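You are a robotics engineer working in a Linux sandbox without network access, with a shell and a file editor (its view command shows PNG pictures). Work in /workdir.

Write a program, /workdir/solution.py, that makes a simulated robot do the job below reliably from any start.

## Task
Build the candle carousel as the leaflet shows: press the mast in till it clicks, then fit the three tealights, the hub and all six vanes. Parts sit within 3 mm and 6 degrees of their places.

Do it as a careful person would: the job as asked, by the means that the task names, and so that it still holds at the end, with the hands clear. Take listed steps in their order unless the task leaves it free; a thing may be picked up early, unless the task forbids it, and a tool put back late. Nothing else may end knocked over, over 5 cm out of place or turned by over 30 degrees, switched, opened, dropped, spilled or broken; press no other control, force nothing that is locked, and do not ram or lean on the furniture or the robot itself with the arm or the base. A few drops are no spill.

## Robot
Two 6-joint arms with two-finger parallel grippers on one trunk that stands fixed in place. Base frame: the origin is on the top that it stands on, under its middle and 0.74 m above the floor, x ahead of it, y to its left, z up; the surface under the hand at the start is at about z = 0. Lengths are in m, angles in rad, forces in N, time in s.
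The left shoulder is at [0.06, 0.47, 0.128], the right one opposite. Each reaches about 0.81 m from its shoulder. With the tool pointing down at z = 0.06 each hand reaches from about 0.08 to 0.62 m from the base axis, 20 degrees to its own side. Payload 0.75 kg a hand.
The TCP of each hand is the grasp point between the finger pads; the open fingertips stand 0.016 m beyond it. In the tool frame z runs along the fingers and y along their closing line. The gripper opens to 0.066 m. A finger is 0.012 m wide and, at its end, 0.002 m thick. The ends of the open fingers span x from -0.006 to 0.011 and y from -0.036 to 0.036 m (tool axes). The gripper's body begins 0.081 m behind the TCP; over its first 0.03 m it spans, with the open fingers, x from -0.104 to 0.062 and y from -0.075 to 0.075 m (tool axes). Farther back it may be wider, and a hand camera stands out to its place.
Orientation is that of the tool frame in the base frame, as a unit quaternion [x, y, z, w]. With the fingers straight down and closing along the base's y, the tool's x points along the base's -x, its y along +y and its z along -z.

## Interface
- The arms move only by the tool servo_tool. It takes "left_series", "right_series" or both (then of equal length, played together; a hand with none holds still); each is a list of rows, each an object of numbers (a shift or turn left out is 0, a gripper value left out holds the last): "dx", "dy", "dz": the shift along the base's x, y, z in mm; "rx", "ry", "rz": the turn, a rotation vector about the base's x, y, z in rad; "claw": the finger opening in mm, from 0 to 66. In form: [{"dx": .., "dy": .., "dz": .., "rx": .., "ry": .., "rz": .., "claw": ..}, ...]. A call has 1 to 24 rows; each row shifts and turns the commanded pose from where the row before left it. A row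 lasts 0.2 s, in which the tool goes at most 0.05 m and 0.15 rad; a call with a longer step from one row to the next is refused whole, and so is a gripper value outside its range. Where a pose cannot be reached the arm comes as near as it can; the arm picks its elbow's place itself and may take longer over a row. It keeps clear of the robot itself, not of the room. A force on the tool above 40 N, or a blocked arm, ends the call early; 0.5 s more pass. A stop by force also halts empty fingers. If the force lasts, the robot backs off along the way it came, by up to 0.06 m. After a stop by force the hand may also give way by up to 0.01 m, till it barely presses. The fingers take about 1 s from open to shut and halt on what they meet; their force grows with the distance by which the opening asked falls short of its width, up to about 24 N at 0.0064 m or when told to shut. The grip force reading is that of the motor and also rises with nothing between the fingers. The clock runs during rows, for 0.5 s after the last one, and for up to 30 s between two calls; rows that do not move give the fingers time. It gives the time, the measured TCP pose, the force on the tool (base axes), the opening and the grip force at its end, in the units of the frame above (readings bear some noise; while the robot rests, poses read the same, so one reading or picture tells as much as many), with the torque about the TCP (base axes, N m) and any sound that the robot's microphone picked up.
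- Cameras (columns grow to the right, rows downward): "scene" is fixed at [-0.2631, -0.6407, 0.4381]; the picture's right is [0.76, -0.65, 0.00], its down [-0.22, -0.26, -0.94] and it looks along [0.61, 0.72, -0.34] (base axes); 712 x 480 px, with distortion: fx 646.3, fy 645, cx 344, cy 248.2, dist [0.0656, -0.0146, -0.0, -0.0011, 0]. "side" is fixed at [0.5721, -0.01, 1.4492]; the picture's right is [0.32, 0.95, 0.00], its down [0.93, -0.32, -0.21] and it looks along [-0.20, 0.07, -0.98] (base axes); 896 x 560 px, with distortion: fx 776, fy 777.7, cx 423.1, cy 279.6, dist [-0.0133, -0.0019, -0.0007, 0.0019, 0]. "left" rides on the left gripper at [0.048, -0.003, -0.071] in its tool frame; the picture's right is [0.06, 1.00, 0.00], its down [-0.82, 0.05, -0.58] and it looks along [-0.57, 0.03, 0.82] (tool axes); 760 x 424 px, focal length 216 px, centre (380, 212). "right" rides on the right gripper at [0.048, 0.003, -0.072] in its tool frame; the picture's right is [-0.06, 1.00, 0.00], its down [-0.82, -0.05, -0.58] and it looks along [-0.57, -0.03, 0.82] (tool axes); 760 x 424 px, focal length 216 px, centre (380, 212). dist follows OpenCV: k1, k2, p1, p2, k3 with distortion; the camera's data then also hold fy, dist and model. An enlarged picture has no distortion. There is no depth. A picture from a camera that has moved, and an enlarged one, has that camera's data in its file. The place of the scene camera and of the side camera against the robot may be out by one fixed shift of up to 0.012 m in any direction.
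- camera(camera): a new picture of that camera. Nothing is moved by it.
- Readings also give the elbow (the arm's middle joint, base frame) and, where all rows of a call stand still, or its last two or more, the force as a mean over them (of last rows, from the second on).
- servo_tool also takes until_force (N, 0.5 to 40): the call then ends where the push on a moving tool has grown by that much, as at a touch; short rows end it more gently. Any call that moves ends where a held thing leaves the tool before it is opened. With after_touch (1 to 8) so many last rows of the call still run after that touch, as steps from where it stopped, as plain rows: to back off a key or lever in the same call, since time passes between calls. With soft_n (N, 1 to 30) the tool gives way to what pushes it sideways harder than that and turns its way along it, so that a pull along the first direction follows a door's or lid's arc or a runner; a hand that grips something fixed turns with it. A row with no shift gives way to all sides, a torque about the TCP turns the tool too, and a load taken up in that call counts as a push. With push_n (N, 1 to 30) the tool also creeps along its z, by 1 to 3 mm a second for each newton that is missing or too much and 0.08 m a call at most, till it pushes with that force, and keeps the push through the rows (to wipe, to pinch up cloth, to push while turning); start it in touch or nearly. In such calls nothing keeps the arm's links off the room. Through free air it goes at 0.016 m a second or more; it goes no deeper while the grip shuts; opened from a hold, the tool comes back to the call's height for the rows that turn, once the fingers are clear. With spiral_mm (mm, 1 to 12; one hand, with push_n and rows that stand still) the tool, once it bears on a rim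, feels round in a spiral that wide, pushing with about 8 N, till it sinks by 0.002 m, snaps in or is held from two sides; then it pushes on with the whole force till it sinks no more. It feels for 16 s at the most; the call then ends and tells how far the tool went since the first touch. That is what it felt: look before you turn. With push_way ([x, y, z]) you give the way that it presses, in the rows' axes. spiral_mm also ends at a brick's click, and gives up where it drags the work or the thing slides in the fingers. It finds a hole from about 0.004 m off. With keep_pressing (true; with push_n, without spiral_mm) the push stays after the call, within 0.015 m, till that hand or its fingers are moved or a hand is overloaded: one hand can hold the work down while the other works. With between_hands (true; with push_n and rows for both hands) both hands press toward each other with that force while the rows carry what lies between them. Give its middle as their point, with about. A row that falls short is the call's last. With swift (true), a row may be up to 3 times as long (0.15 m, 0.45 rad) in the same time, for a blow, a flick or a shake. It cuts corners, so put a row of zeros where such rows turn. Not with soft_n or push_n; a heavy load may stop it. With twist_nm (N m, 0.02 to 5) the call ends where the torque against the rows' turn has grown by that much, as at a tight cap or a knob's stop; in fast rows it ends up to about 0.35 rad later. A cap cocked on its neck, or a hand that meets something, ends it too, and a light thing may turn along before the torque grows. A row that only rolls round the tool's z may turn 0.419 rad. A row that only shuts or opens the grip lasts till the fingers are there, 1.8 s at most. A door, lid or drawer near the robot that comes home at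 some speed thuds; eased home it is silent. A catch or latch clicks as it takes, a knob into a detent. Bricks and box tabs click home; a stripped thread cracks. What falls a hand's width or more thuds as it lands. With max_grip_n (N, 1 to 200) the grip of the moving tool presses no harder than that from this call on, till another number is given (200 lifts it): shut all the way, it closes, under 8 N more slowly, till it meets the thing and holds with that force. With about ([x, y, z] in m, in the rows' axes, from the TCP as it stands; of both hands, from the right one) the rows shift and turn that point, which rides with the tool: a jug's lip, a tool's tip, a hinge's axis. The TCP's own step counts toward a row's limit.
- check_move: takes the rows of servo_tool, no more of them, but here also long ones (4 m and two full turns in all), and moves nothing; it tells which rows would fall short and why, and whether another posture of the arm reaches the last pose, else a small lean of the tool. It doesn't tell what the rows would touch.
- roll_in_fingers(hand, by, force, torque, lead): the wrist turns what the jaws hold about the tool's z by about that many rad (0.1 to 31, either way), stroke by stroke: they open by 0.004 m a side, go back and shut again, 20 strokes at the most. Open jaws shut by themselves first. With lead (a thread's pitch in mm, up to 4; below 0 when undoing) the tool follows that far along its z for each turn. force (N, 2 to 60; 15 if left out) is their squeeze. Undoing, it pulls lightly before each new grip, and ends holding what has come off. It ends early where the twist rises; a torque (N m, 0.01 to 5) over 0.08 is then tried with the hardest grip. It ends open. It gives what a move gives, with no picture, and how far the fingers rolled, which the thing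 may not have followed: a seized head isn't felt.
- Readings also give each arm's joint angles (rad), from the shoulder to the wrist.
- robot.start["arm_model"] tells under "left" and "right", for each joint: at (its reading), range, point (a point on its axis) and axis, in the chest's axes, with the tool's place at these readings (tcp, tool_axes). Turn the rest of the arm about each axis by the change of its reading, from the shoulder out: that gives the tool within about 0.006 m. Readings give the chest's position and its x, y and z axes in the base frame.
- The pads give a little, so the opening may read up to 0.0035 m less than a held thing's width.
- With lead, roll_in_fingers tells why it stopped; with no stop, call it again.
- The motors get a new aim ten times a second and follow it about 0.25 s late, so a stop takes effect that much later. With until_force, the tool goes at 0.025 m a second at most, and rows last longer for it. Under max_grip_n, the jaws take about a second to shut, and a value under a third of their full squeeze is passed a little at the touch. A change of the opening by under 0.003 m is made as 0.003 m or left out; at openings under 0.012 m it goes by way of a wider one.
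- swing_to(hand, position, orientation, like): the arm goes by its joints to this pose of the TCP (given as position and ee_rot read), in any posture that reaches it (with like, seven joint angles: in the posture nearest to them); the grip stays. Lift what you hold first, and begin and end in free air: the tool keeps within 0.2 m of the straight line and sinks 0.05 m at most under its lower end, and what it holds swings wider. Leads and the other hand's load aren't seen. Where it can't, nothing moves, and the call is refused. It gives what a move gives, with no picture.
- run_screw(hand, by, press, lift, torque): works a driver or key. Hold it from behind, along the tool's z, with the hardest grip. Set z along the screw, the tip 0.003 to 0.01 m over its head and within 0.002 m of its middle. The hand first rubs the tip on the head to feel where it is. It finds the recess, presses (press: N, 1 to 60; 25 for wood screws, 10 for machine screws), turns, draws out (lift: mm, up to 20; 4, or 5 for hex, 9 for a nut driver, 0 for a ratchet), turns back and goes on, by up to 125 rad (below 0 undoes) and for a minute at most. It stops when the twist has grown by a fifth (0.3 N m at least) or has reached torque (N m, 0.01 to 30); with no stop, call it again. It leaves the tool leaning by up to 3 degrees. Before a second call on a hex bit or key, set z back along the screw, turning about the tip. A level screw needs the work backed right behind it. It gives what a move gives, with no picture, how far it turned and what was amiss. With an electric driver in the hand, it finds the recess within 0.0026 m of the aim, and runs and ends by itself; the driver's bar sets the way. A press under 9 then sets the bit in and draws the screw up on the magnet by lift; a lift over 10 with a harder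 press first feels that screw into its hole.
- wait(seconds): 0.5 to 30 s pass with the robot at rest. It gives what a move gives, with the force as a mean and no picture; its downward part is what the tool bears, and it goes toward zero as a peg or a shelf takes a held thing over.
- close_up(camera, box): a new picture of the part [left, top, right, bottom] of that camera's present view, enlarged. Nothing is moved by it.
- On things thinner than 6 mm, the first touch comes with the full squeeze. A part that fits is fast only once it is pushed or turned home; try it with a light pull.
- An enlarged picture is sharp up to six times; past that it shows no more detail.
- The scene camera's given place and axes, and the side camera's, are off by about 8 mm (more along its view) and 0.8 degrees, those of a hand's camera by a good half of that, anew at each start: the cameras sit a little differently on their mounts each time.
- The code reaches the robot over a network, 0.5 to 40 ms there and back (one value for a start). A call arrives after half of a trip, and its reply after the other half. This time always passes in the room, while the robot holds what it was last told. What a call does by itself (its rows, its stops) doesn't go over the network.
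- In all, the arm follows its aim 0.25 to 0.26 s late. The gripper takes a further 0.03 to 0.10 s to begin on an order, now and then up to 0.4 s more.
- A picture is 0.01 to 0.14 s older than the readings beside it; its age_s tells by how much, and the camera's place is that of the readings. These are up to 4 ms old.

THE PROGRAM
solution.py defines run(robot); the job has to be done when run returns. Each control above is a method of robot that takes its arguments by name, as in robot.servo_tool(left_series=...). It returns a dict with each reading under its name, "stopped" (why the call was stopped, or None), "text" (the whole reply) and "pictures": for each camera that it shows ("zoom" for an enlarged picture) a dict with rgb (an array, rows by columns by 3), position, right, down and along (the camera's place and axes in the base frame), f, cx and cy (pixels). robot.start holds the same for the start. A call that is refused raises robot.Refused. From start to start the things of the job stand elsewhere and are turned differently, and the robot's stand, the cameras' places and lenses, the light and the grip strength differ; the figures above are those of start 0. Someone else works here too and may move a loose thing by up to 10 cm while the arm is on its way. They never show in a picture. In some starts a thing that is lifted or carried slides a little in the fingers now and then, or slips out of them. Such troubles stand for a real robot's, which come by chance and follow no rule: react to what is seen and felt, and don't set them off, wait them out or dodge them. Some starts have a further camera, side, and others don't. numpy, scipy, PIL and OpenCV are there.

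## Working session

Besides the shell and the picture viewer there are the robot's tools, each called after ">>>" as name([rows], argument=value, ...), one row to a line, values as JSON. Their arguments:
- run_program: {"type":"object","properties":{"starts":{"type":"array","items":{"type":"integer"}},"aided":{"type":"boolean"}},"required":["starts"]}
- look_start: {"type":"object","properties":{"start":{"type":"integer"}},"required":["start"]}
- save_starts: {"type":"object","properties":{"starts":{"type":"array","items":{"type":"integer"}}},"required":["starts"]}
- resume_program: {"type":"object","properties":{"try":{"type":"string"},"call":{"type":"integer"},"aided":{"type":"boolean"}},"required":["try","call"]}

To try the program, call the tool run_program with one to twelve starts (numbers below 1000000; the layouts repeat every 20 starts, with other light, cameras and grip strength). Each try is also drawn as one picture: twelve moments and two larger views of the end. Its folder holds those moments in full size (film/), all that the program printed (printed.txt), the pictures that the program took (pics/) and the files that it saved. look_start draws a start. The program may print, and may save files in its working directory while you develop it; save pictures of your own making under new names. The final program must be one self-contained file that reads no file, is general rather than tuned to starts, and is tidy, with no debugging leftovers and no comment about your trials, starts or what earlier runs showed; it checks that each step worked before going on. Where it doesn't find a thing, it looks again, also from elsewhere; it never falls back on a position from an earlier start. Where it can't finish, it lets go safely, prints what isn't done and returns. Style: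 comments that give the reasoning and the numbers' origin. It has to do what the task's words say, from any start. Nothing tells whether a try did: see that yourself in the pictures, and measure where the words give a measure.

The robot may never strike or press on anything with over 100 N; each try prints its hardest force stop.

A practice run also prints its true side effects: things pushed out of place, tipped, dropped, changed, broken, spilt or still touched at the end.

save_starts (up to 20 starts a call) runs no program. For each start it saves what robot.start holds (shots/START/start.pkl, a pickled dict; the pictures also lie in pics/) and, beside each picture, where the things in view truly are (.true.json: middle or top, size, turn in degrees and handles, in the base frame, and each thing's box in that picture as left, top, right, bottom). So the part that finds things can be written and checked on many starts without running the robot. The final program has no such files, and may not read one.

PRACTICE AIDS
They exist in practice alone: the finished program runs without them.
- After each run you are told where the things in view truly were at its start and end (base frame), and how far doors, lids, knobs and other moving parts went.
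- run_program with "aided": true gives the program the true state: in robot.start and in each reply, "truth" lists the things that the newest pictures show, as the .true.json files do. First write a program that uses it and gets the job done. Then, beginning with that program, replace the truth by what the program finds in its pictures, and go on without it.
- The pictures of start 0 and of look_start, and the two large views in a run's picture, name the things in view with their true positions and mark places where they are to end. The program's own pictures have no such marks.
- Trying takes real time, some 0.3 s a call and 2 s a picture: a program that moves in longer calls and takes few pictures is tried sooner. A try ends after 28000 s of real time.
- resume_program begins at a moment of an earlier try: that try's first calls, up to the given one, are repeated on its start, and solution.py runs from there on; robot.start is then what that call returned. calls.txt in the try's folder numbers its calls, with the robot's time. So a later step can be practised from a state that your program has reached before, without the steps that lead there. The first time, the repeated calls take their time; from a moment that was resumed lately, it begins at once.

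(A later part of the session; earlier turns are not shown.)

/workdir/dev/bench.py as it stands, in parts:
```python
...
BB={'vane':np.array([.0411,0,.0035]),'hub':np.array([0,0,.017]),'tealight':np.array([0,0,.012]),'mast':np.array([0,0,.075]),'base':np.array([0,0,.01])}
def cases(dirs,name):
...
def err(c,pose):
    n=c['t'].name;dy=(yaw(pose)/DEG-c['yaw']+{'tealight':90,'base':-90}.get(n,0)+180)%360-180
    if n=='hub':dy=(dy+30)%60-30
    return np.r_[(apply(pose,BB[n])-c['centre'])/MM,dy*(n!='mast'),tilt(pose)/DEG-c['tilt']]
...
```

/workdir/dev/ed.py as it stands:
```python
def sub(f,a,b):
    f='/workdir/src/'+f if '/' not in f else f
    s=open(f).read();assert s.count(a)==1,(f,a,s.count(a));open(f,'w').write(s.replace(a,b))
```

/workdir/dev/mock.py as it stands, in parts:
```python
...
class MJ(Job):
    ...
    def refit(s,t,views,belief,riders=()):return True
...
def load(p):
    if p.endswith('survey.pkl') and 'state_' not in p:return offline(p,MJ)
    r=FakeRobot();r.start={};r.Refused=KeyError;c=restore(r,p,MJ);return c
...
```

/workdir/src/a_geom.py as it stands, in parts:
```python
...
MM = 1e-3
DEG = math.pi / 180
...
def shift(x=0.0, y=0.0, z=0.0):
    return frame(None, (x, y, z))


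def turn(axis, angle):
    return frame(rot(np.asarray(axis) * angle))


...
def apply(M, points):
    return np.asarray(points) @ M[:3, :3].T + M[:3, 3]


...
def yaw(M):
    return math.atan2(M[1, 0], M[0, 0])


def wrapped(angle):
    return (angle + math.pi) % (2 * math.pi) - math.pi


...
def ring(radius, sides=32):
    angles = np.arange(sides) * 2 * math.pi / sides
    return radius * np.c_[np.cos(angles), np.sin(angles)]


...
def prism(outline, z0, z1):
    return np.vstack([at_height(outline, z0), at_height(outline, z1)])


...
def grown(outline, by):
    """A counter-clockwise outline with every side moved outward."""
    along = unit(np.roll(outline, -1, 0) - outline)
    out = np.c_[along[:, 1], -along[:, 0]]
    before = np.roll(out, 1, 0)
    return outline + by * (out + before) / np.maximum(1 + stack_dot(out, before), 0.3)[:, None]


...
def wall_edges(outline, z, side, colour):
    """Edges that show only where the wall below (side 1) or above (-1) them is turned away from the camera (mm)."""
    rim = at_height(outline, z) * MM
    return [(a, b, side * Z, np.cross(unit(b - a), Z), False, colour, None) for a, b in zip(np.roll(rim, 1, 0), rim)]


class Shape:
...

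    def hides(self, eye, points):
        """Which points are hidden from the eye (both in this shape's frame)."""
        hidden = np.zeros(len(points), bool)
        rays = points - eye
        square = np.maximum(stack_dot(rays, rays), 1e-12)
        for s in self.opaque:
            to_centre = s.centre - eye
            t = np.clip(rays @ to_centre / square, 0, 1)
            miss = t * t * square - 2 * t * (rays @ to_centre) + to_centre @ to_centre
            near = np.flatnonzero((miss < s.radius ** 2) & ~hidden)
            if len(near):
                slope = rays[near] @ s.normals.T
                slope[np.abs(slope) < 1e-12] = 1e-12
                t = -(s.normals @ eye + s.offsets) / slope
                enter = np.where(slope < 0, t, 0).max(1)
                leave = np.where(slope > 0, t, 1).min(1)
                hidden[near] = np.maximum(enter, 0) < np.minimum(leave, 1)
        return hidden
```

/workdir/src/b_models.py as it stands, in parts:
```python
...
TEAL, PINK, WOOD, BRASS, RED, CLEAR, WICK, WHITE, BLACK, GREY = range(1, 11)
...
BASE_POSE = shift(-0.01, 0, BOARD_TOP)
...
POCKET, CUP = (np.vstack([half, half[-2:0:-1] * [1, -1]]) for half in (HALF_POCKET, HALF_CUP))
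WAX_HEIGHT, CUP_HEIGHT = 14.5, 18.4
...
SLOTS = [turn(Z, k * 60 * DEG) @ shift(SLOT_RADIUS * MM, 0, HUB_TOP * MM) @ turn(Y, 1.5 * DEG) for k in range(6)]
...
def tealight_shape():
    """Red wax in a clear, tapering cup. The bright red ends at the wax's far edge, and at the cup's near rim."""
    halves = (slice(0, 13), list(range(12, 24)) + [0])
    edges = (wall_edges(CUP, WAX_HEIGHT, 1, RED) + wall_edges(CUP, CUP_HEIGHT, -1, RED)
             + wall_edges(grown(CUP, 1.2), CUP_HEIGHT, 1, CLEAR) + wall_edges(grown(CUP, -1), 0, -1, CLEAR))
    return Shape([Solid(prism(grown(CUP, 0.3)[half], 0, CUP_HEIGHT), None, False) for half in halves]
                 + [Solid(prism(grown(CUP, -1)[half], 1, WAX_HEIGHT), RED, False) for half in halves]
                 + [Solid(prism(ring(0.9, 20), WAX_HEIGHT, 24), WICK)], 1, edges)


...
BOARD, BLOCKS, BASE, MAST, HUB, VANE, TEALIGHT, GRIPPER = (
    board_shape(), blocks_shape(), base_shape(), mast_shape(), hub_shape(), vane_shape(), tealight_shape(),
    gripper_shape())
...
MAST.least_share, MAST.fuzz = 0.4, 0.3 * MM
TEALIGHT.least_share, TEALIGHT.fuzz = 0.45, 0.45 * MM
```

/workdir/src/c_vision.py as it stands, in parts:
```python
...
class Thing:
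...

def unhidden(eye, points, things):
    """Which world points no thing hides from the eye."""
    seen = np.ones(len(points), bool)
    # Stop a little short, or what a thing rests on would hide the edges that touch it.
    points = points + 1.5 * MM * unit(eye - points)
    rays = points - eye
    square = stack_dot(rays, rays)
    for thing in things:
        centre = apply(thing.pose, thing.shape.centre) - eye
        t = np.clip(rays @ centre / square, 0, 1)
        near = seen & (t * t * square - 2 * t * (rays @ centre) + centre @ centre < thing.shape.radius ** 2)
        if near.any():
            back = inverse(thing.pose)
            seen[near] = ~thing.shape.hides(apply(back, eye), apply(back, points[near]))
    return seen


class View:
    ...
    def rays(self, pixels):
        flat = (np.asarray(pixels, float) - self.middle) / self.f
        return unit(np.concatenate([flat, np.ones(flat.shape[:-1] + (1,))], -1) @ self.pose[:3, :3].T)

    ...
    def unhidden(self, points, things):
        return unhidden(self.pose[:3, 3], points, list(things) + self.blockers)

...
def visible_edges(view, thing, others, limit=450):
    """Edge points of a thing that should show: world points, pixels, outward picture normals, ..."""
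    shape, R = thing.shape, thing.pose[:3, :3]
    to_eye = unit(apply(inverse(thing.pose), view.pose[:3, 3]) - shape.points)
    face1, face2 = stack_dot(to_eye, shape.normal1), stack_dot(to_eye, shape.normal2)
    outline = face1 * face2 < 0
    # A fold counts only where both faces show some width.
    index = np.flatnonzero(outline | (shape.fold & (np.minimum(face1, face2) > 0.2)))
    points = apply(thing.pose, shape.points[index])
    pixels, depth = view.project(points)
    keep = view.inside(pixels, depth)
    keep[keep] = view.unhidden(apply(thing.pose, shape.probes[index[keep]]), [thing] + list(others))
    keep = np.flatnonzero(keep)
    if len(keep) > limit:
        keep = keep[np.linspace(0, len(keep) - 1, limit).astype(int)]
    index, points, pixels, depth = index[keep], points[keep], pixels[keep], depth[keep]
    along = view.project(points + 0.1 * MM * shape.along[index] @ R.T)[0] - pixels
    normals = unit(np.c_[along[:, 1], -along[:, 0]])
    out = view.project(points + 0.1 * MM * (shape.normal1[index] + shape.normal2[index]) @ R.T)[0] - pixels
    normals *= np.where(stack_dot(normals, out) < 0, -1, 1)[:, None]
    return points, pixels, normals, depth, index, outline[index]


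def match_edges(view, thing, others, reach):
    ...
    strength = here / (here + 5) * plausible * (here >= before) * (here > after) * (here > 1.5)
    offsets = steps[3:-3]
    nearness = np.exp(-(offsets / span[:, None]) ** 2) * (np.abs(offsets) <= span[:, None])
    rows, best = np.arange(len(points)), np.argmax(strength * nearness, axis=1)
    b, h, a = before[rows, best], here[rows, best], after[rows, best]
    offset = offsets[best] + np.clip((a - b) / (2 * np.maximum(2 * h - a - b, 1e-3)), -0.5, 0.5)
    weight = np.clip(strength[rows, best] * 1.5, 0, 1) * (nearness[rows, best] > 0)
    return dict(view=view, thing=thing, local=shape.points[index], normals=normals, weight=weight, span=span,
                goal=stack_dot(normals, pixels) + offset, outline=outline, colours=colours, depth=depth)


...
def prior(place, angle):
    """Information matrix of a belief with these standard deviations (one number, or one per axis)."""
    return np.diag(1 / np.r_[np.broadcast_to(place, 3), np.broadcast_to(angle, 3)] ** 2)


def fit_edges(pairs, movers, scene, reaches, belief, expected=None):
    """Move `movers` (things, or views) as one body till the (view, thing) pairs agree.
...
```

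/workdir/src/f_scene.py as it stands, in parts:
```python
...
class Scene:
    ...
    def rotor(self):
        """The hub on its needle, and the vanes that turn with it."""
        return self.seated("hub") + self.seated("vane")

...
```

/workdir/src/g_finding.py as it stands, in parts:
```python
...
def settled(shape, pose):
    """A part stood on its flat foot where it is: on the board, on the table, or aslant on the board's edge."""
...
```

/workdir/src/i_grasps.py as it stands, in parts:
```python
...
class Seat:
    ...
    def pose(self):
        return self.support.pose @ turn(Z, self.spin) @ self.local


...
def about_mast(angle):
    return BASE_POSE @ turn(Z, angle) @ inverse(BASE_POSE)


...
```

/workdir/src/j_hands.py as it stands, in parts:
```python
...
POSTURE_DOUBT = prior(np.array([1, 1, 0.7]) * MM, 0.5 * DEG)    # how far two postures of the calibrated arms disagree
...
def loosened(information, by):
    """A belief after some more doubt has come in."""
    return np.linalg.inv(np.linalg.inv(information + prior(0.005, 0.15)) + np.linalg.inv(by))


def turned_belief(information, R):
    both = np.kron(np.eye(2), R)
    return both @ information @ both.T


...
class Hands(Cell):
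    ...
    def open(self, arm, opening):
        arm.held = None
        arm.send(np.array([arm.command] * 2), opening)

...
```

```bash
cd /workdir; cat dev/t52.py dev/bench.py dev/dv2.py dev/ed.py dev/errs.py dev/vw.py; ls runs | tail -30
```

```text
exec(open('/workdir/dev/bench.py').read())
C=[c for c in cases(sorted(glob.glob('runs/023_*')),'tealight') if c['tilt']==0];print(len(C))
rows=[];ims=[]
for c in C:
    t=c['t'];t.shape=TEALIGHT;t.pose=flat_truth(c);v=c['V'][-1]
    f=fit_edges([(v,t)],[t],c['T'],(2,1.5,1,1),prior(np.array([1,1,.3])*MM,np.array([.15,.15,1])*DEG))
    m=f.matches[0];r=edge_rows(m,t.pose[:3,3])[0]*m['depth']/v.f/MM
    eye=apply(inverse(t.pose),v.pose[:3,3]);P=m['local']
    # outward normal in the plane from the picture normal
    a=v.on_plane(v.project(apply(t.pose,P))[0]+m['normals'],0)-v.on_plane(v.project(apply(t.pose,P))[0],0);nl=unit(a@t.pose[:3,:3])
    e=eye-P;ob=stack_dot(e,nl)/e[:,2]
    for k in range(len(P)):
        if m['weight'][k]>.3:rows.append((m['colours'][k],round(P[k,2]/MM,1),P[k,0]/MM,abs(P[k,1]/MM),r[k],ob[k],nl[k,0]))
    if len(ims)<8 and c['n']%3==0:ims.append(overlay(G,crop(v,c['centre']+[0,0,.003],.03,380),[t],c['T']))
R=np.array(rows);np.set_printoptions(precision=2)
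for col,z in ((RED,14.5),(RED,18.4),(CLEAR,18.4),(CLEAR,0),(WICK,24)):
    S=R[(R[:,0]==col)&(R[:,1]==z)&(abs(R[:,4])<1)]
    A=np.c_[np.ones(len(S)),S[:,5],S[:,6]];k=np.linalg.lstsq(A,S[:,4],rcond=None)[0]
    print(col,z,len(S),'grow,-dz,dx',k,'rms %.2f'%np.std(S[:,4]-A@k),'obliq',np.percentile(S[:,5],[5,50,95]))
    if col!=WICK:
        i=np.argmin(np.linalg.norm(S[:,None,2:4]-HALF_CUP,axis=2),1);print('    ',np.array([np.median(S[i==j,4]) if (i==j).sum()>5 else np.nan for j in range(13)]))
cv2.imwrite('v/a.png',np.vstack([np.hstack(ims[:4]),np.hstack(ims[4:8])])[...,::-1])
"""replay of saved refits: cases(run dirs) -> list of dicts"""
import sys,re
_a=sys.argv;sys.argv=sys.argv[:1]
exec(open('/workdir/dev/vw.py').read().split("if __name__")[0]);sys.argv=_a
np.set_printoptions(precision=1,suppress=True,linewidth=170)
BB={'vane':np.array([.0411,0,.0035]),'hub':np.array([0,0,.017]),'tealight':np.array([0,0,.012]),'mast':np.array([0,0,.075]),'base':np.array([0,0,.01])}
def cases(dirs,name):
    for d in dirs:
        for l in open(d+'/log.txt',errors='ignore'):
            m=re.search(r'refit (\w+) share ([\d.]+) (\d+) \[(.*?)\]',l)
            if m:last=m
            m=re.search(r'view (\d+) ERR',l)
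            if m and last[1]==name:
                n=int(m[1]);V,T,t=loadv(d,n);D=pickle.load(open(f'{d}/views/{n:03d}.pkl','rb'))
                diff=np.array([float(x) for x in last[4].split()])*[MM,MM,MM,DEG,DEG,DEG]
                found=float(last[2])>t.shape.least_share
                pre=moved(t.pose,-diff) if found else t.pose.copy()
                at=apply(t.pose,BB[name])+D['origin'];TT=D['truth']['things'] if isinstance(D['truth'],dict) else D['truth']
                tr=min((x for x in TT if name in x['name']),key=lambda x:np.linalg.norm(at-x['centre']))
                fing=V[0].blockers[0 if V[0].side=='left' else 1];op=abs(fing.shape.corners[:,1]).min()*2
                held=t.shape.distance(apply(inverse(t.pose),apply(fing.pose,TIP-[0,0,.002]))[None])[0]<.002
                yield dict(d=d,n=n,V=V,T=T,t=t,pre=pre,post=t.pose.copy(),centre=np.array(tr['centre'])-D['origin'],yaw=tr['yaw'],tilt=tr['tilt'],held=held,tool=fing.pose,seated=bool(t.seat),share=float(last[2]))
def err(c,pose):
    n=c['t'].name;dy=(yaw(pose)/DEG-c['yaw']+{'tealight':90,'base':-90}.get(n,0)+180)%360-180
    if n=='hub':dy=(dy+30)%60-30
    return np.r_[(apply(pose,BB[n])-c['centre'])/MM,dy*(n!='mast'),tilt(pose)/DEG-c['tilt']]
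def flat_truth(c):return shift(*c['centre']-[0,0,.012])@turn(Z,(c['yaw']-90)*DEG)
def crop(v,at,half,size):
    px,d=v.project(np.array(at));r=half*v.f/d;k=size/(2*r)
    w=View(dict(rgb=cv2.warpAffine(v.rgb,np.array([[k,0,size/2-k*px[0]],[0,k,size/2-k*px[1]]]),(size,size),flags=cv2.INTER_CUBIC),f=v.f*k,cx=size/2+k*(v.middle[0]-px[0])+.5,cy=size/2+k*(v.middle[1]-px[1])+.5),v.pose,v.cast);w.blockers=v.blockers;return w
"""load all src modules (or up to a letter) into the caller's namespace"""
import sys,glob,pickle,time,json
sys.path.insert(0,'/workdir/dev')
from dv import *
for f in sorted(glob.glob('/workdir/src/*.py')):exec(compile(open(f).read(),f,'exec'),globals())
G=globals()
def save(ims,cols=2,w=760,labels=None,name='a'): sheet(ims,f'/workdir/v/{name}.png',cols,w,labels)
def log(*a): print(*a)
def keep(*a,**k): pass
def sub(f,a,b):
    f='/workdir/src/'+f if '/' not in f else f
    s=open(f).read();assert s.count(a)==1,(f,a,s.count(a));open(f,'w').write(s.replace(a,b))
"""python3 dev/errs.py runs/023_* : error statistics of aided fits + lowered stats"""
import sys,re,collections,numpy as np
np.set_printoptions(precision=1,suppress=True,linewidth=160)
D=collections.defaultdict(list);L=collections.defaultdict(list)
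for d in sys.argv[1:]:
    last=None
    for l in open(d+'/log.txt',errors='ignore'):
        m=re.search(r'refit (\w+) share ([\d.]+) (\d+)',l)
        if m:last=m.groups()
        m=re.search(r'view (\d+) ERR \[(.*?)\] yaw (\S+) tilt (\S+)/(\d+)',l)
        if m:D[last[0]].append((d[5:],int(m[1]),float(last[1]),[float(x) for x in m[2].split()]+[float(m[3]),float(m[4])-int(m[5])]))
        m=re.search(r'DELIVER (\w+)',l)
        if m:part=m[1]
        m=re.search(r'lowered to (\S+) \[(.*?)\]',l)
        if m:L[part,int(m[1])].append([float(x) for x in m[2].split()])
for k,v in D.items():
    E=np.array([x[3] for x in v]);print(k,len(v),'median',np.median(E,0),'p90',np.percentile(abs(E),90,axis=0),'share p5 %.2f'%np.percentile([x[2] for x in v],5))
    for x in v:
        if max(map(abs,x[3][:3]))>2.2 or max(map(abs,x[3][3:]))>3.5:print('    ',x)
for k in sorted(L):
    a=np.array(L[k]);print(k,len(a),'lat p90 %.1f'%np.percentile(np.hypot(a[:,0],a[:,1]),90),'z',np.percentile(a[:,2],[0,10,50,90,100]))
"""python3 dev/vw.py run_dir n[:i] ... [-raw] -> v/a.png"""
exec(open('/workdir/dev/sv.py').read())
ALL=dict(SHAPES,board=BOARD,blocks=BLOCKS,base=BASE)
def loadv(d,n):
    D=pickle.load(open(f'{d}/views/{int(n):03d}.pkl','rb'));T=[]
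    for t in D['things']:
        x=Thing(t['name'],ALL[t['name']],t['pose']);x.__dict__.update(t);T.append(x)
    return [undump(v) for v in D['views']],T,T[D['index']]
if __name__=='__main__':
    a=[x for x in sys.argv[2:] if x[0]!='-'];ims=[];L=[];d=sys.argv[1]
    for s in a:
        if '/' in s:d=s;continue
        V,T,t=loadv(d,s.split(':')[0])
        for v in ([V[int(s.split(':')[1])]] if ':' in s else V):
            ims.append(v.rgb if '-raw' in sys.argv else overlay(G,v,T[1:],T));L.append(s)
    c=3 if '-3' in sys.argv else 2
    save(ims,min(c,len(ims)),760 if c==2 else 520,L)
014_start25
014_start30
014_start34
014_start35
014_start36
014_start37
014_start38
015_start21
015_start25
016_start21
017_start21
018_start25
018_start30
019_start25
020_start25
020_start30
020_start34
020_start36
021_start25
021_start30
021_start34
021_start37
022_start25
022_start30
022_start34
022_start37
023_start25
023_start30
023_start34
023_start37
```

```bash
cd /workdir; exec 2>&1; python3 - <<'E'
exec(open('/workdir/dev/ed.py').read())
sub('b_models.py','''    edges = (wall_edges(CUP, WAX_HEIGHT, 1, RED) + wall_edges(CUP, CUP_HEIGHT, -1, RED)
             + wall_edges(grown(CUP, 1.2), CUP_HEIGHT, 1, CLEAR) + wall_edges(grown(CUP, -1), 0, -1, CLEAR))''',
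'''    wax = CUP * [1, 0.975] + np.maximum(-CUP[:, :1], 0) * [0.02, 0]
    edges = (wall_edges(wax, WAX_HEIGHT, 1, RED) + wall_edges(CUP, CUP_HEIGHT, -1, RED)
             + wall_edges(grown(CUP, 1.05), CUP_HEIGHT, 1, CLEAR) + wall_edges(grown(CUP, -1), 0, -1, CLEAR))''')
sub('b_models.py','prism(ring(0.9, 20), WAX_HEIGHT, 24)','prism(ring(0.8, 20) - [0.7, 0], WAX_HEIGHT, 24)')
E
time python3 dev/t52.py
```

```text
44
5 14.5 4241 grow,-dz,dx [-0.04 -0.02  0.04] rms 0.21 obliq [-2.14 -0.16 -0.02]
     [-0.3  -0.09 -0.01  0.06  0.15  0.03 -0.11 -0.18 -0.23 -0.06  0.11  0.05 -0.3 ]
5 18.4 1162 grow,-dz,dx [-0.08  0.06  0.04] rms 0.23 obliq [0.01 0.26 2.83]
     [-0.16  0.05  0.05  0.05  0.05 -0.02 -0.05 -0.05 -0.1  -0.02  0.16 -0.   -0.32]
6 18.4 3663 grow,-dz,dx [-0.19 -0.01 -0.01] rms 0.45 obliq [-2.28 -0.17 -0.03]
     [-0.14 -0.04 -0.05 -0.06 -0.04 -0.04  0.02  0.03  0.02  0.01 -0.1  -0.41 -0.57]
6 0 407 grow,-dz,dx [ 0.15 -1.31 -0.15] rms 0.39 obliq [0.01 0.09 0.31]
     [  nan -0.42 -0.2  -0.22 -0.39 -0.13 -0.06  0.02 -0.06  0.12  0.32  0.22  0.06]
7 24 515 grow,-dz,dx [ 0.13  0.15 -0.2 ] rms 0.15 obliq [-3.42 -0.11  0.35]

real	0m1.988s
user	0m2.191s
sys	0m0.084s
```

```bash
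cd /workdir; exec 2>&1; cat > dev/t53.py <<'E'
"""replay refits of a kind with the present code: python3 dev/t53.py name [run pattern]"""
exec(open('/workdir/dev/bench.py').read())
name=sys.argv[1];pat=sys.argv[2] if len(sys.argv)>2 else 'runs/023_*'
def log(*a):pass
class S:pass
H=Hands.__new__(Hands);H.scene=S()
R=collections.defaultdict(list);t0=time.time()
for c in cases(sorted(glob.glob(pat)),name):
    t=c['t'];H.scene.things=c['T'];t.pose=c['pre']
    kind='held' if c['held'] else 'seated' if c['seated'] else 'loose'
    if name=='tealight' and kind=='loose' and c['tilt']==0:
        t.pose=settled(TEALIGHT,t.pose)
    if kind=='held':
        belief,slack=held_beliefs(c['tool']) if 'held_beliefs' in G else (turned_belief(prior(np.array([1, 0.5, 1]) * MM, np.array([2, 4, 2]) * DEG), c['tool'][:3, :3]),None)
    elif kind=='seated':belief,slack=prior(1.5*MM,2*DEG),G.get('SEATED_SLACK')
    else:
        belief=loosened(prior([.5*MM,.5*MM,.3*MM],[.01,.01,.03]),POSTURE_DOUBT);slack=G.get('STANDING_SLACK')
    ok=H.refit(t,c['V'],belief,*([slack] if slack is not None else []))
    f=fit_edges([(v,t) for v in c['V']],[t],c['T'],(1,),prior(1e-5,1e-5))
    R[kind].append((c['d'][5:],c['n'],ok,f.share,f.count,err(c,t.pose),err(c,c['post']),c['share']))
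for k,v in R.items():
    for j,l in((6,'old'),(5,'new')):
        E=np.array([x[j] for x in v]);print(k,l,len(v),'median',np.median(E,0),'p90',np.percentile(abs(E),90,axis=0),'max',abs(E).max(0),'share p5 %.2f p50 %.2f'%tuple(np.percentile([x[3 if j==5 else 7] for x in v],[5,50])))
    for x in v:
        if not x[2] or abs(x[5][:3]).max()>2.2 or abs(x[5][3:]).max()>3.5:print('    ',*x[:3],'%.2f'%x[3],*x[4:7])
print(time.time()-t0)
E
for n in tealight vane; do python3 dev/t53.py $n; done
```

```text
loose old 17 median [-0.3  0.5 -2.2 -0.   0.5] p90 [1.1 1.  4.3 3.7 5.6] max [ 1.7  6.5 12.1  4.8  7.5] share p5 0.59 p50 0.80
loose new 17 median [-0.1  0.5 -0.2 -0.1  0.1] p90 [0.7 1.  2.  2.5 3.3] max [1.  2.9 6.5 3.7 3.8] share p5 0.59 p50 0.78
     023_start25 8 True 0.63 286 [ 0.2 -2.9 -6.5  3.  -3. ] [ -0.8  -6.5 -12.1   3.   -2.9]
     023_start30 6 True 0.71 299 [ 0.1 -0.2 -2.6 -0.1  2.3] [-0.1  0.2 -4.4  1.4  3.4]
     023_start34 12 True 0.78 295 [ 0.3  0.9 -1.6 -3.7 -3.8] [ 1.1  0.7 -4.  -4.8 -2.6]
held old 28 median [ 0.   0.2 -2.3  0.1  0.2] p90 [1.  1.1 3.3 1.6 4.2] max [2.  1.2 4.  4.4 5.7] share p5 0.65 p50 0.76
held new 28 median [-0.1  0.2 -1.3 -0.1 -0.1] p90 [1.1 0.8 3.3 1.7 3.7] max [1.9 1.1 3.7 4.1 4.7] share p5 0.66 p50 0.74
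     023_start30 12 True 0.63 288 [ 1.9 -0.8 -2.6 -3.4 -4.7] [ 2.  -0.6 -2.8 -3.2 -5.7]
     023_start30 13 True 0.74 288 [ 0.2 -0.5 -2.5  0.7 -3.9] [-0.1 -0.2 -2.8  0.3 -4.5]
     023_start30 21 True 0.70 289 [-1.   0.4 -3.3  1.6  4.2] [-1.   0.5 -3.3  1.1  4.4]
     023_start30 22 True 0.68 283 [-0.3 -0.4 -2.2  2.  -3.7] [-0.4 -0.2 -2.2  1.1 -4.2]
     023_start34 7 True 0.68 280 [ 1.2  1.  -3.7 -0.3  2.5] [ 0.8  1.2 -4.  -0.1  3.1]
     023_start34 8 True 0.66 280 [-0.3  0.9 -3.4 -1.2 -2. ] [-0.5  0.3 -3.4 -0.8 -2. ]
     023_start34 13 True 0.72 292 [ 1.4  0.2 -3.6 -4.1 -0.9] [ 1.5  0.4 -3.6 -4.4 -1.7]
     023_start34 14 True 0.66 293 [ 1.   0.8 -2.2  0.7 -3.4] [ 0.8  1.  -2.4  0.2 -3.8]
     023_start34 21 True 0.68 275 [-0.1  0.3 -2.4  0.6  0.3] [ 0.1  0.3 -3.1  0.1  0.2]
seated old 25 median [-0.1  0.4 -1.4  0.2  0.6] p90 [0.9 1.2 2.  1.  7.2] max [ 2.2  1.8  8.9  1.9 10.9] share p5 0.61 p50 0.75
seated new 25 median [-0.2  0.4 -0.4  0.2  0.5] p90 [0.7 1.  0.8 0.8 1. ] max [0.9 1.9 1.2 1.  7.6] share p5 0.66 p50 0.76
     023_start34 24 True 0.76 288 [-0.6  0.5 -0.4 -0.1  7.6] [-0.6  0.4 -2.6  0.1  8.3]
3.1515541076660156
loose old 47 median [-0.3  0.1 -0.3 -0.2 -0. ] p90 [0.9 1.3 1.4 1.2 2.5] max [1.5 6.  7.2 1.9 6.3] share p5 0.82 p50 0.92
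loose new 47 median [-0.2 -0.  -0.4 -0.1 -0.1] p90 [0.9 1.1 1.5 1.2 2.4] max [1.8 6.  7.2 1.9 6.3] share p5 0.82 p50 0.92
     023_start34 35 True 0.93 231 [ 0.1  0.8 -1.3  1.2 -3.6] [ 0.1  0.7 -1.   0.8 -3.6]
     023_start34 44 True 0.84 272 [ 0.5  6.   7.2 -1.4  6.3] [ 0.5  6.   7.2 -1.4  6.3]
     023_start34 45 True 0.90 279 [ 0.5  5.2  7.  -1.   6. ] [ 0.5  5.1  7.  -1.   6. ]
held old 87 median [-0.2 -0.  -0.3  0.  -0.2] p90 [1.1 0.9 1.6 0.8 1.3] max [2.3 4.9 4.5 2.4 4.2] share p5 0.75 p50 0.88
held new 87 median [-0.2 -0.  -0.3 -0.  -0.2] p90 [1.1 0.9 1.6 0.8 1.3] max [2.3 4.8 4.5 2.5 4.2] share p5 0.75 p50 0.88
     023_start30 93 True 0.77 173 [-0.2  0.8  0.1 -0.2 -3.5] [-0.3  0.9 -0.  -0.1 -3.5]
     023_start34 39 True 0.84 128 [ 0.2 -0.1 -2.5  0.9  3.2] [ 0.2 -0.1 -2.5  0.8  3.2]
     023_start34 46 True 0.71 192 [-1.1  4.8  4.5  0.   4.2] [-1.1  4.9  4.5  0.   4.2]
     023_start34 74 True 0.88 199 [-2.3  0.7  0.9 -1.4 -0.3] [-2.3  0.7  0.9 -1.4 -0.3]
     023_start34 77 True 0.89 130 [ 0.2  0.7 -2.5 -0.4  4.1] [ 0.2  0.7 -2.5 -0.4  4.1]
seated old 52 median [-0.2  0.1 -0.6 -0.1 -0.5] p90 [1.  0.8 1.5 0.6 1. ] max [3.5 1.1 1.9 0.8 1.6] share p5 0.88 p50 0.94
seated new 52 median [-0.2  0.1 -0.6 -0.1 -0.5] p90 [1.  0.8 1.5 0.6 1. ] max [3.  1.1 1.7 0.8 1.6] share p5 0.87 p50 0.94
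     023_start25 103 True 0.84 185 [-3.  -0.8 -1.6 -0.4 -0.9] [-3.5 -0.8 -1.9 -0.3 -0.8]
5.013615846633911
```

```bash
cd /workdir; exec 2>&1; python3 - <<'E'
exec(open('/workdir/dev/ed.py').read())
sub('b_models.py','''    wax = CUP * [1, 0.975] + np.maximum(-CUP[:, :1], 0) * [0.02, 0]
''','''    wax = CUP * [1, 0.975] - np.minimum(CUP[:, :1], 0) * [0.025, 0]
''')
sub('b_models.py','0.45, 0.45 * MM','0.45, 0.3 * MM')
sub('a_geom.py','''    def hides(self, eye, points):
        """Which points are hidden from the eye (both in this shape's frame)."""''','''    def hides(self, eye, points, colour=None):
        """Which points (in this shape's frame, like the eye) are hidden by it, or by its solids of one colour."""''')
sub('a_geom.py','''        for s in self.opaque:
            to_centre''','''        for s in (s for s in self.opaque if colour in (None, s.colour)):
            to_centre''')
sub('c_vision.py','''def unhidden(eye, points, things):
    """Which world points no thing hides from the eye."""''','''def unhidden(eye, points, things, colour=None):
    """Which world points no thing (of this colour) hides from the eye."""''')
sub('c_vision.py','apply(back, points[near]))','apply(back, points[near]), colour)')
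sub('c_vision.py','''    return points, pixels, normals, depth, index, outline[index]
''','''    # In front of its own colour an outline is as faint as a fold; a stronger edge near it would be the wrong one.
    outline = outline[index]
    for colour in (WOOD, PINK):
        k = np.flatnonzero(outline & (shape.colour[index] == colour) & ~shape.in_hole[index])
        behind = view.pose[:3, 3] + view.rays(pixels[k] + 2 * normals[k]) * (1.3 * depth[k, None] + 0.05)
        outline[k] = unhidden(view.pose[:3, 3], behind, [thing] + list(others), colour)
    return points, pixels, normals, depth, index, outline
''')
E
python3 dev/t52.py; for n in vane hub; do python3 dev/t53.py $n; done
```

```text
44
5 14.5 4236 grow,-dz,dx [-0.02 -0.01  0.02] rms 0.21 obliq [-2.15 -0.16 -0.02]
     [-0.28 -0.08 -0.    0.07  0.16  0.03 -0.11 -0.16 -0.19 -0.02  0.17  0.11 -0.28]
5 18.4 1164 grow,-dz,dx [-0.08  0.06  0.04] rms 0.23 obliq [0.01 0.26 2.83]
     [-0.16  0.04  0.06  0.06  0.06 -0.01 -0.04 -0.06 -0.09 -0.02  0.16 -0.01 -0.32]
6 18.4 3670 grow,-dz,dx [-0.19 -0.01 -0.  ] rms 0.45 obliq [-2.28 -0.17 -0.03]
     [-0.12 -0.03 -0.04 -0.05 -0.03 -0.03  0.02  0.04  0.01 -0.   -0.11 -0.44 -0.6 ]
6 0 409 grow,-dz,dx [ 0.13 -1.23 -0.16] rms 0.39 obliq [0.   0.08 0.31]
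     [  nan -0.46 -0.2  -0.22 -0.37 -0.11 -0.06  0.03 -0.05  0.14  0.32  0.2   0.04]
7 24 515 grow,-dz,dx [ 0.14  0.15 -0.19] rms 0.15 obliq [-3.42 -0.11  0.37]
loose old 47 median [-0.3  0.1 -0.3 -0.2 -0. ] p90 [0.9 1.3 1.4 1.2 2.5] max [1.5 6.  7.2 1.9 6.3] share p5 0.82 p50 0.92
loose new 47 median [-0.2 -0.  -0.3 -0.1 -0.1] p90 [0.9 1.  1.3 1.2 1.6] max [1.8 5.1 7.  1.9 5.9] share p5 0.82 p50 0.93
     023_start34 35 True 0.93 230 [ 0.1  0.8 -1.3  1.2 -3.6] [ 0.1  0.7 -1.   0.8 -3.6]
     023_start34 45 True 0.96 204 [ 0.5  5.1  7.  -1.   5.9] [ 0.5  5.1  7.  -1.   6. ]
held old 87 median [-0.2 -0.  -0.3  0.  -0.2] p90 [1.1 0.9 1.6 0.8 1.3] max [2.3 4.9 4.5 2.4 4.2] share p5 0.75 p50 0.88
held new 87 median [-0.3 -0.  -0.3 -0.  -0.2] p90 [1.  0.9 1.5 0.7 1.3] max [2.3 1.6 2.6 2.5 4.2] share p5 0.76 p50 0.89
     023_start30 93 True 0.77 173 [-0.2  0.8  0.1 -0.2 -3.5] [-0.3  0.9 -0.  -0.1 -3.5]
     023_start34 39 True 0.81 73 [ 0.2 -0.1 -2.6  0.8  3.3] [ 0.2 -0.1 -2.5  0.8  3.2]
     023_start34 74 True 0.88 199 [-2.3  0.7  0.9 -1.4 -0.3] [-2.3  0.7  0.9 -1.4 -0.3]
     023_start34 77 True 0.90 71 [ 0.2  0.7 -2.6 -0.4  4.2] [ 0.2  0.7 -2.5 -0.4  4.1]
seated old 52 median [-0.2  0.1 -0.6 -0.1 -0.5] p90 [1.  0.8 1.5 0.6 1. ] max [3.5 1.1 1.9 0.8 1.6] share p5 0.88 p50 0.94
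seated new 52 median [-0.2  0.1 -0.6 -0.1 -0.5] p90 [1.  0.8 1.5 0.6 1.1] max [3.  1.1 1.8 0.8 1.6] share p5 0.87 p50 0.94
     023_start25 103 True 0.83 175 [-3.  -0.8 -1.6 -0.4 -0.9] [-3.5 -0.8 -1.9 -0.3 -0.8]
6.103675603866577
loose old 4 median [ 0.5  0.3 -0.3 -0.   0.3] p90 [0.9 0.7 0.6 0.2 0.3] max [1.1 0.7 0.7 0.2 0.3] share p5 1.00 p50 1.00
loose new 4 median [ 0.6  0.3 -0.2 -0.   0.3] p90 [0.9 0.7 0.6 0.3 0.4] max [1.1 0.7 0.7 0.3 0.5] share p5 1.00 p50 1.00
held old 9 median [ 0.7  0.3 -0.6 -0.6  0.6] p90 [0.9 0.6 1.2 1.6 2.3] max [0.9 0.6 1.4 2.8 2.3] share p5 0.77 p50 0.87
held new 9 median [ 0.7  0.3 -0.5 -0.6  0.6] p90 [0.9 0.6 0.9 2.8 1.4] max [0.9 0.6 1.2 3.3 2. ] share p5 0.85 p50 0.92
seated old 125 median [-0.1 -0.1 -0.5  0.   0.3] p90 [0.7 0.6 1.  2.8 1.2] max [ 1.1  1.1  1.9 20.6  1.6] share p5 0.81 p50 0.92
seated new 125 median [-0.  -0.1 -0.5  0.   0.4] p90 [0.7 0.7 1.1 2.8 1.1] max [ 1.2  1.1  2.  18.9  2.5] share p5 0.80 p50 0.93
     023_start30 49 True 0.83 171 [-0.6 -0.4  0.4 18.9 -0.9] [-0.6 -0.4  0.4 20.6 -1. ]
     023_start30 55 True 0.83 195 [-0.1 -0.3  0.1 17.3 -1. ] [-0.1 -0.3  0.1 17.6 -1. ]
     023_start30 61 True 0.80 193 [-0.2 -0.4  0.3 12.2 -0.8] [-0.2 -0.5  0.4  9.5 -0.8]
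     023_start30 66 True 0.80 194 [-0.4 -0.3  0.1 13.9  1.2] [-0.4 -0.3  0.1 13.1  1.2]
     023_start37 67 True 0.82 196 [-0.4  0.3 -0.8  4.9 -0.1] [-0.5  0.2 -0.5 -3.1  0.4]
     023_start37 97 True 0.91 92 [-0.2 -0.5  0.2 -3.6  1.1] [-0.2 -0.5  0.3  2.7  0.9]
4.819687366485596
```

```bash
cd /workdir; exec 2>&1; python3 dev/vw.py runs/023_start30 49 55 61 66 runs/023_start37 67 97; grep -n "rotor" runs/023_start30/log.txt | head -30
```

```text
189: 219   344 rotor 0 0.93 0.93
192: 221   344 rotor 0 0.94 0.94
216: 246   379 rotor -34 0.71 0.55
236: 250   381 rotor -20 0.76 0.53
256: 254   383 rotor 16 0.74 0.59
276: 258   385 rotor 32 0.74 0.56
296: 262   387 rotor 22 0.73 0.57
304: 271   395 rotor -18 0.69 0.55
324: 275   397 rotor 22 0.73 0.56
344: 279   399 rotor 38 0.72 0.56
364: 285   410 rotor -26 0.74 0.66
371: 294   419 rotor 6 1.24 0.96
374: 296   419 rotor 4 1.26 1.12
398: 323   477 rotor -8 0.63 0.60
404: 331   486 rotor 0 1.03 1.03
407: 333   486 rotor 118 0.99 0.89
424: 349   521 rotor 118 0.69 0.58
430: 360   532 rotor 0 1.31 1.31
433: 362   532 rotor 0 1.26 1.26
457: 392   581 rotor 0 1.29 1.29
463: 404   592 rotor 2 1.90 1.30
466: 406   592 rotor 0 1.90 1.90
490: 431   638 rotor 0 1.25 1.25
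496: 441   648 rotor 2 1.74 1.70
499: 443   648 rotor 0 1.88 1.88
506: 445   648 rotor 0 1.93 1.93
512: 448   650 rotor 0 2.35 2.35
518: 451   652 rotor 0 2.30 2.30
524: 453   652 rotor -120 2.31 2.31
530: 455   652 rotor 0 2.28 2.28
```

View /workdir/v/a.png

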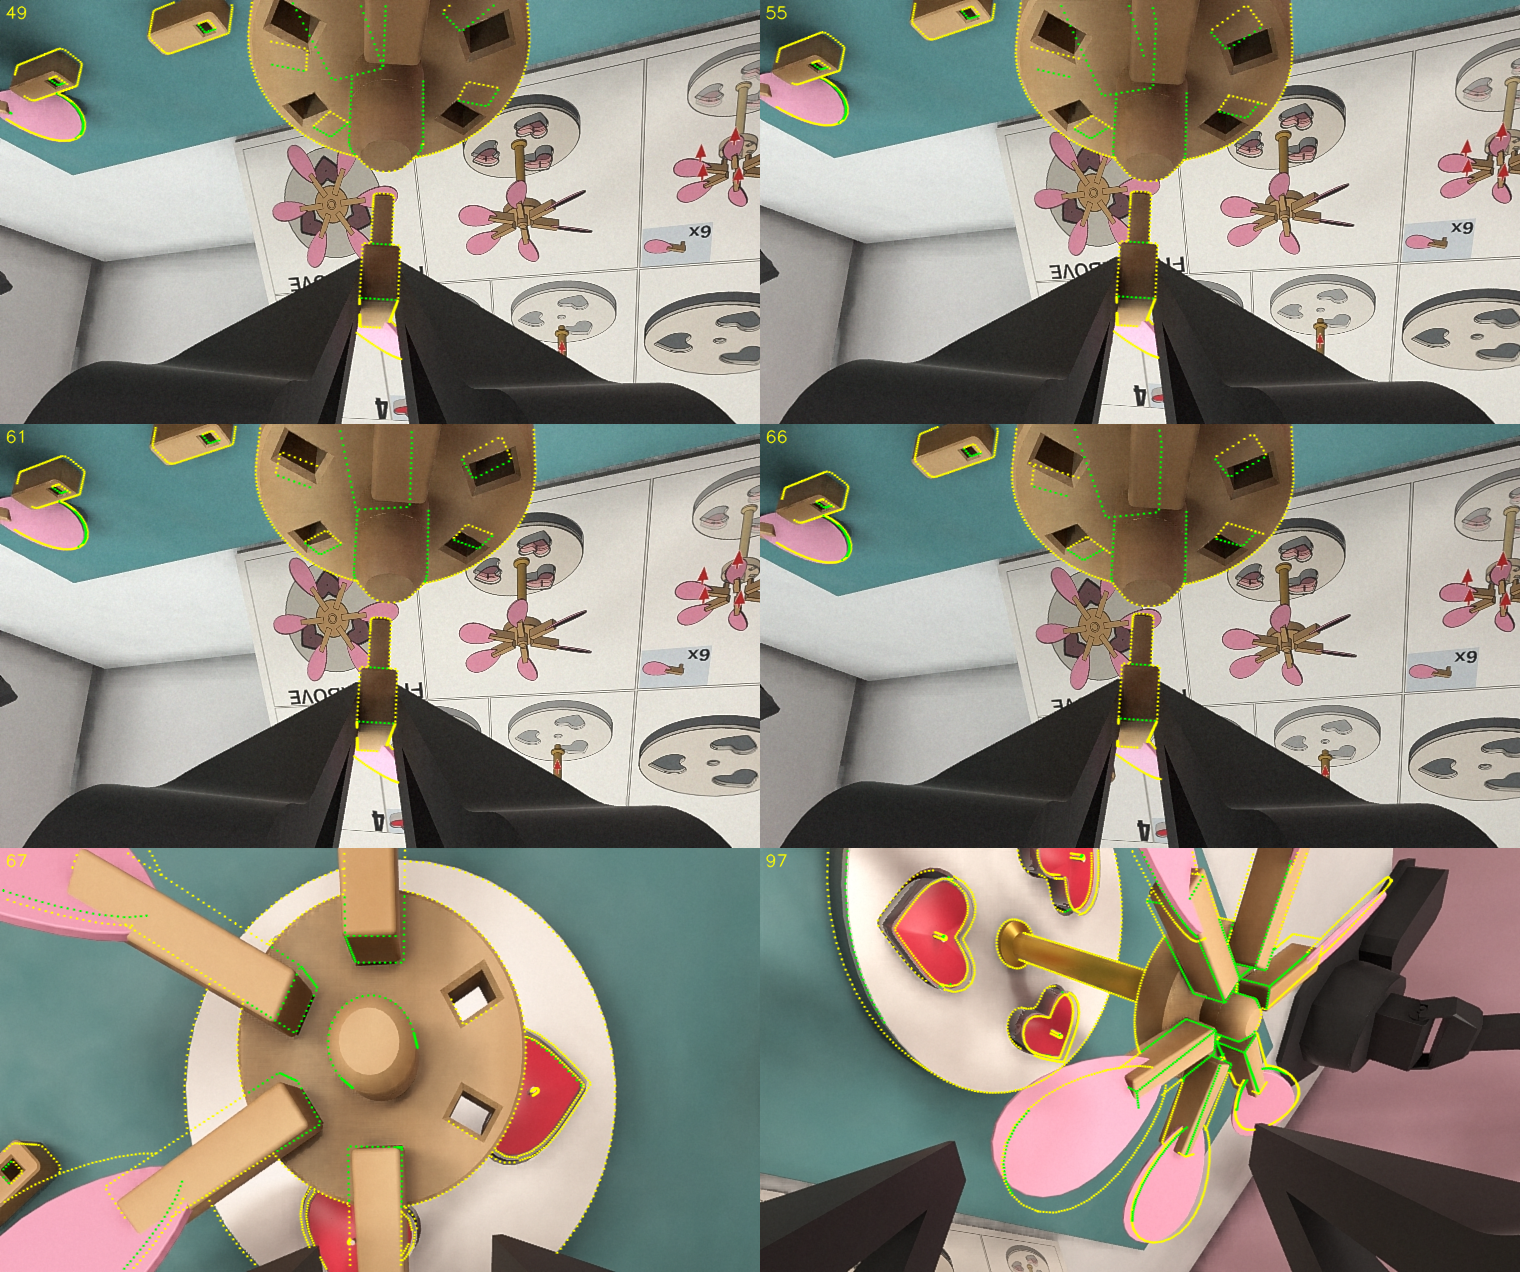

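```bash
cd /workdir; exec 2>&1; cat > dev/t54.py <<'E'
exec(open('/workdir/dev/bench.py').read())
def log(*a):pass
def true_rotor(c):
    D=pickle.load(open(f"{c['d']}/views/{c['n']:03d}.pkl",'rb'));TT=D['truth']['things'] if isinstance(D['truth'],dict) else D['truth']
    hub=Thing('hub',HUB,BASE_POSE@shift(z=.006+.129)@turn(Z,c['yaw']*DEG));R=[hub]
    for s in SLOTS:
        p=hub.pose@s
        if any('vane' in x['name'] and np.linalg.norm(apply(p,BB['vane'])+D['origin']-x['centre'])<.007 for x in TT):R.append(Thing('vane',VANE,p))
    n=sum(1 for t in c['T'] if t.name=='vane' and t.seat)
    return R,n,[t for t in c['T'] if not(t.name in('hub','vane') and t.seat)]
def ev(view,rotor,others,spin,reaches=(4,2.5,1.5)):
    trial = [Thing(t.name, t.shape, about_mast(spin) @ t.pose) for t in rotor]
    fit = fit_edges([(view, t) for t in trial], trial, others + trial, reaches, prior(1 * MM, np.array([1.5, 1.5, 6]) * DEG))
    g=[m['good'][m['in_hole'] if m['thing'].shape is HUB else (m['colours']==WOOD)&m['outline']] for m in fit.matches]
    g=np.concatenate(g+[[]])
    return len(g),g.mean() if len(g) else 0,wrapped(yaw(trial[0].pose)-yaw(rotor[0].pose))/DEG
if __name__=='__main__':
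  t0=time.time()
  for c in cases(sorted(glob.glob('runs/023_*')),'hub'):
    if not c['seated'] or c['n']%2:continue
    R,n,O=true_rotor(c)
    if len(R)-1!=n:print('skip',c['n'],len(R)-1,n);continue
    E=np.array([ev(c['V'][0],R,O,s*DEG) for s in (0,6,-6,12,-12,24,-24,60,-60,120,180)])
    print(c['d'][-2:],c['n'],n,'n%d'%E[0,0],' '.join('%2.0f/%.0f'%(e[1]*100,wrapped(e[2]*DEG)/DEG) for e in E))
  print(time.time()-t0)
E
python3 - <<'E'
exec(open('/workdir/dev/ed.py').read())
sub('c_vision.py','''outline=outline, colours=colours, depth=depth)''','''outline=outline, in_hole=shape.in_hole[index],
                colours=colours, depth=depth)''')
E
python3 dev/t54.py
```

```text
25 26 0 n78 41/1 47/2 40/-0 51/2 47/-3 15/27 13/-23 46/61 47/-58 44/121 42/-179
25 32 0 n11 55/1 45/4 45/-4 45/11 28/-5 10/25  5/-23 60/61 58/-59 58/121 60/-179
25 34 1 n102 68/0 68/0 71/0 11/13 16/-14  3/24 10/-26  8/62  8/-63 21/117  9/177
25 42 2 n159 97/0 97/0 97/0 15/11 12/-13 15/23  5/-25 40/61 33/-60 33/120 97/-180
25 52 2 n102 52/0 29/3 51/0 25/10 36/-9 10/21 31/-25  4/60 35/-60 35/120 52/-180
25 54 3 n115 67/0 36/6 46/-1 30/12 15/-13 13/24 10/-24 22/60 18/-59 26/121 38/-180
25 62 4 n203 90/-0 92/-0 91/-0 11/14 11/-14 12/21  8/-23 33/60 47/-60 47/120 90/180
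25 72 4 n165 63/-0 17/4 43/-1 20/11 19/-11 16/26 11/-25 50/60 34/-60 34/120 63/180
25 74 5 n160 76/-0 50/3 37/-2 13/12 15/-13 10/24 12/-24 50/60 47/-60 37/120 48/180
25 76 5 n150 91/-0 91/-0 89/-0 25/13 30/-13 23/23 20/-24 61/60 57/-60 47/120 55/180
25 78 5 n151 85/1 84/1 86/1 34/14 22/-12 11/25 19/-22 53/61 59/-59 40/121 54/-179
25 84 5 n237 48/1 78/1 37/0 14/12  8/-13  7/23  7/-23 67/61 34/-59 56/120 68/-180
25 86 6 n246 60/-0 82/0 26/-0 17/11  9/-13  7/23  9/-23 60/60 60/-60 60/120 60/180
25 88 6 n239 83/0 85/0 58/0 19/12 13/-13  7/24 10/-24 83/60 83/-60 83/120 83/-180
25 90 6 n347 78/0 80/0 79/0 11/13 12/-12  5/24  5/-25 78/60 78/-60 78/120 78/-180
25 92 6 n314 82/0 83/1 13/-2 16/13 10/-13  8/24  6/-25 82/60 82/-60 82/120 82/-180
25 94 6 n378 69/0 69/0 64/-1 15/12  8/-12  6/25 12/-25 69/60 69/-60 69/120 69/-180
25 96 6 n349 77/0 76/0 53/-3 14/13 12/-13  6/24  3/-25 77/60 77/-60 77/120 77/-180
25 98 6 n311 80/0 81/0 55/-4 13/13 13/-12  5/24  4/-25 80/60 80/-60 80/120 80/-180
25 100 6 n372 77/0 81/0 75/0  8/11 11/-13  5/24  7/-22 77/60 77/-60 77/120 77/-180
25 102 6 n300 81/0 83/0 81/0  6/10 15/-14  7/24  8/-22 81/60 81/-60 81/120 81/-180
25 104 6 n307 70/0 62/1 42/-4 16/13 13/-13  5/22  3/-24 71/60 71/-60 71/120 71/-180
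30 34 0 n68 53/0 47/0 53/-0 34/9 40/-10 34/25 43/-24 54/60 51/-60 52/120 51/-180
30 40 0 n50 96/-0 96/-0 96/-0 94/-0 96/-0 22/21 32/-22 94/60 92/-60 92/120 96/180
30 42 1 n107 93/0 74/2 35/-5 20/12 17/-13 24/24  9/-25 56/61 40/-61 69/120 46/-180
30 52 1 n89 99/0 99/0 99/0 99/0 42/-10 40/23 28/-22 83/60 47/-60 46/120 50/-180
30 58 1 n84 98/0 95/0 98/0 99/0 42/-11 43/24 31/-22 84/61 43/-60 45/120 50/-180
30 66 1 n92 100/-1 100/-1 100/-1 38/8 63/-3 44/23 33/-24 68/60 55/-61 48/119 61/179
30 72 1 n90 96/-1 96/-1 96/-1 53/2 60/-7 26/21 38/-23 43/59 75/-61 46/122 32/179
30 74 2 n239 74/-0 74/-0 74/-0 33/6 44/-10 21/23 25/-23 31/59 49/-62 47/120 37/178
30 82 3 n54 65/0 65/0 64/0 21/4 20/-10  3/26 13/-31  4/63  4/-57 65/120  4/-177
30 88 3 n145 86/-0 58/0 27/-2 13/12  9/-13  5/27  5/-26 14/59 14/-61 86/120 14/179
30 90 4 n210 89/0 31/3 32/-2 13/13  8/-13  3/26  4/-26 56/61 56/-59 75/121 40/-180
30 98 5 n231 94/-0 91/-0 94/-0 26/13 24/-13 14/23 22/-24 84/60 83/-60 88/120 83/180
30 106 5 n119 88/-0 30/5 11/-5 16/13 26/-12  4/24  5/-24 96/60 87/-60 88/120 75/-180
30 108 6 n204 90/0 42/2 16/-6  9/12 10/-13  1/25  0/-25 90/60 90/-60 90/120 90/-180
30 110 6 n232 92/0 46/2 16/-6  9/12 13/-13  1/24  0/-25 92/60 92/-60 92/120 92/-180
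30 112 6 n336 87/0 27/4 18/-4 12/13 15/-13  1/24  1/-25 87/60 87/-60 87/120 87/-180
30 114 6 n288 93/0 37/2 17/-5 12/12 15/-13  2/24  0/-25 93/60 93/-60 93/120 93/-180
30 116 6 n281 95/0 26/3 21/-5 13/12 12/-13  2/24  0/-24 95/60 95/-60 95/120 95/-180
30 118 6 n311 95/0 31/2 21/-5 15/12 13/-13  3/23  1/-24 95/60 95/-60 95/120 95/-180
30 120 6 n332 93/0 40/1 19/-5 14/12 13/-13  2/24  0/-25 93/60 93/-60 93/120 93/-180
34 34 0 n79 56/-1 54/-1 59/-2 27/9 58/-3 20/25 28/-29 57/59 60/-61 54/119 57/179
34 40 0 n65 42/-2 53/2 40/-2 48/3 24/-11 15/28 12/-28 40/58 41/-62 41/118 42/178
34 42 1 n118 64/0 64/0 62/-0 11/13 15/-12 11/25 15/-25 19/62 22/-60 29/123 40/-177
34 48 1 n69 71/1 71/1 71/1 29/12 51/1 13/25 21/-24 26/62 51/-58 51/122 12/180
34 50 2 n133 78/-0 78/-0 78/-0  3/13 11/-15  3/24  9/-25  8/62 15/-60 55/120  7/178
34 58 3 n199 96/0 40/7 95/0 23/14 21/-13 12/23 11/-23 62/60 26/-60 55/120 75/-180
34 66 3 n115 90/0 62/3 37/-3 29/12 17/-13 16/23  9/-24 34/61 18/-60 46/120 69/-180
34 68 4 n247 93/-0 93/0 92/-0 14/13 19/-13  8/22 13/-24 39/60 44/-60 44/120 93/180
34 70 4 n199 91/-1 93/-1 92/-1 13/13 18/-14  9/24 11/-24 39/59 47/-61 46/119 92/179
34 72 4 n186 87/0 88/0 89/0 12/11 19/-13 10/27  8/-25 46/60 50/-59 50/121 87/-180
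34 78 4 n155 92/0 29/4  9/-4  9/13 12/-13  2/23  4/-25 70/60 64/-60 66/120 91/-180
34 80 5 n216 92/-0 19/5 10/-4 10/12  8/-13  1/25  2/-25 87/60 87/-60 87/120 90/180
34 90 6 n260 91/-0 92/-0 94/-0  7/12  7/-14  1/25  0/-27 91/60 91/-60 91/120 91/180
37 32 0 n62 44/-0 42/2 42/-0 49/3 38/-3 16/23 13/-22 42/60 42/-60 44/120 44/180
37 42 1 n117 74/-1 74/-0 73/-0 27/11 19/-12 15/25 18/-30 19/59 30/-61 35/119 53/180
37 50 1 n80 88/-0 49/3 86/-0 22/11 24/-9 18/26 20/-24 61/60 64/-60 27/121 63/180
37 52 2 n129 77/-0 45/5 77/-0 24/13 11/-14 12/24  7/-23 49/60 45/-60 28/119 27/179
37 60 3 n108 94/-0 59/1 94/-0 22/11 18/-13 15/23 12/-23 56/59 51/-60 37/119 20/179
37 66 3 n118 74/-0 52/-0 74/-0 12/11 11/-12 10/27  2/-28 69/60 36/-61 41/120 13/-180
37 68 4 n186 88/-0 88/-0 87/-0 10/12  7/-13  6/26  1/-28 68/60 67/-60 43/120 25/179
37 76 4 n131 96/-0 95/0 25/-1 15/13 19/-9 14/24 12/-25 33/60 96/-60 32/120 43/180
37 78 5 n196 79/0 86/1 74/-0 19/13 12/-13  7/23 10/-23 63/61 54/-60 59/120 56/-180
37 84 6 n290 93/0 95/0 36/-1  8/11 13/-13  1/26  2/-25 93/60 93/-60 93/120 93/-180
38.524308919906616
```

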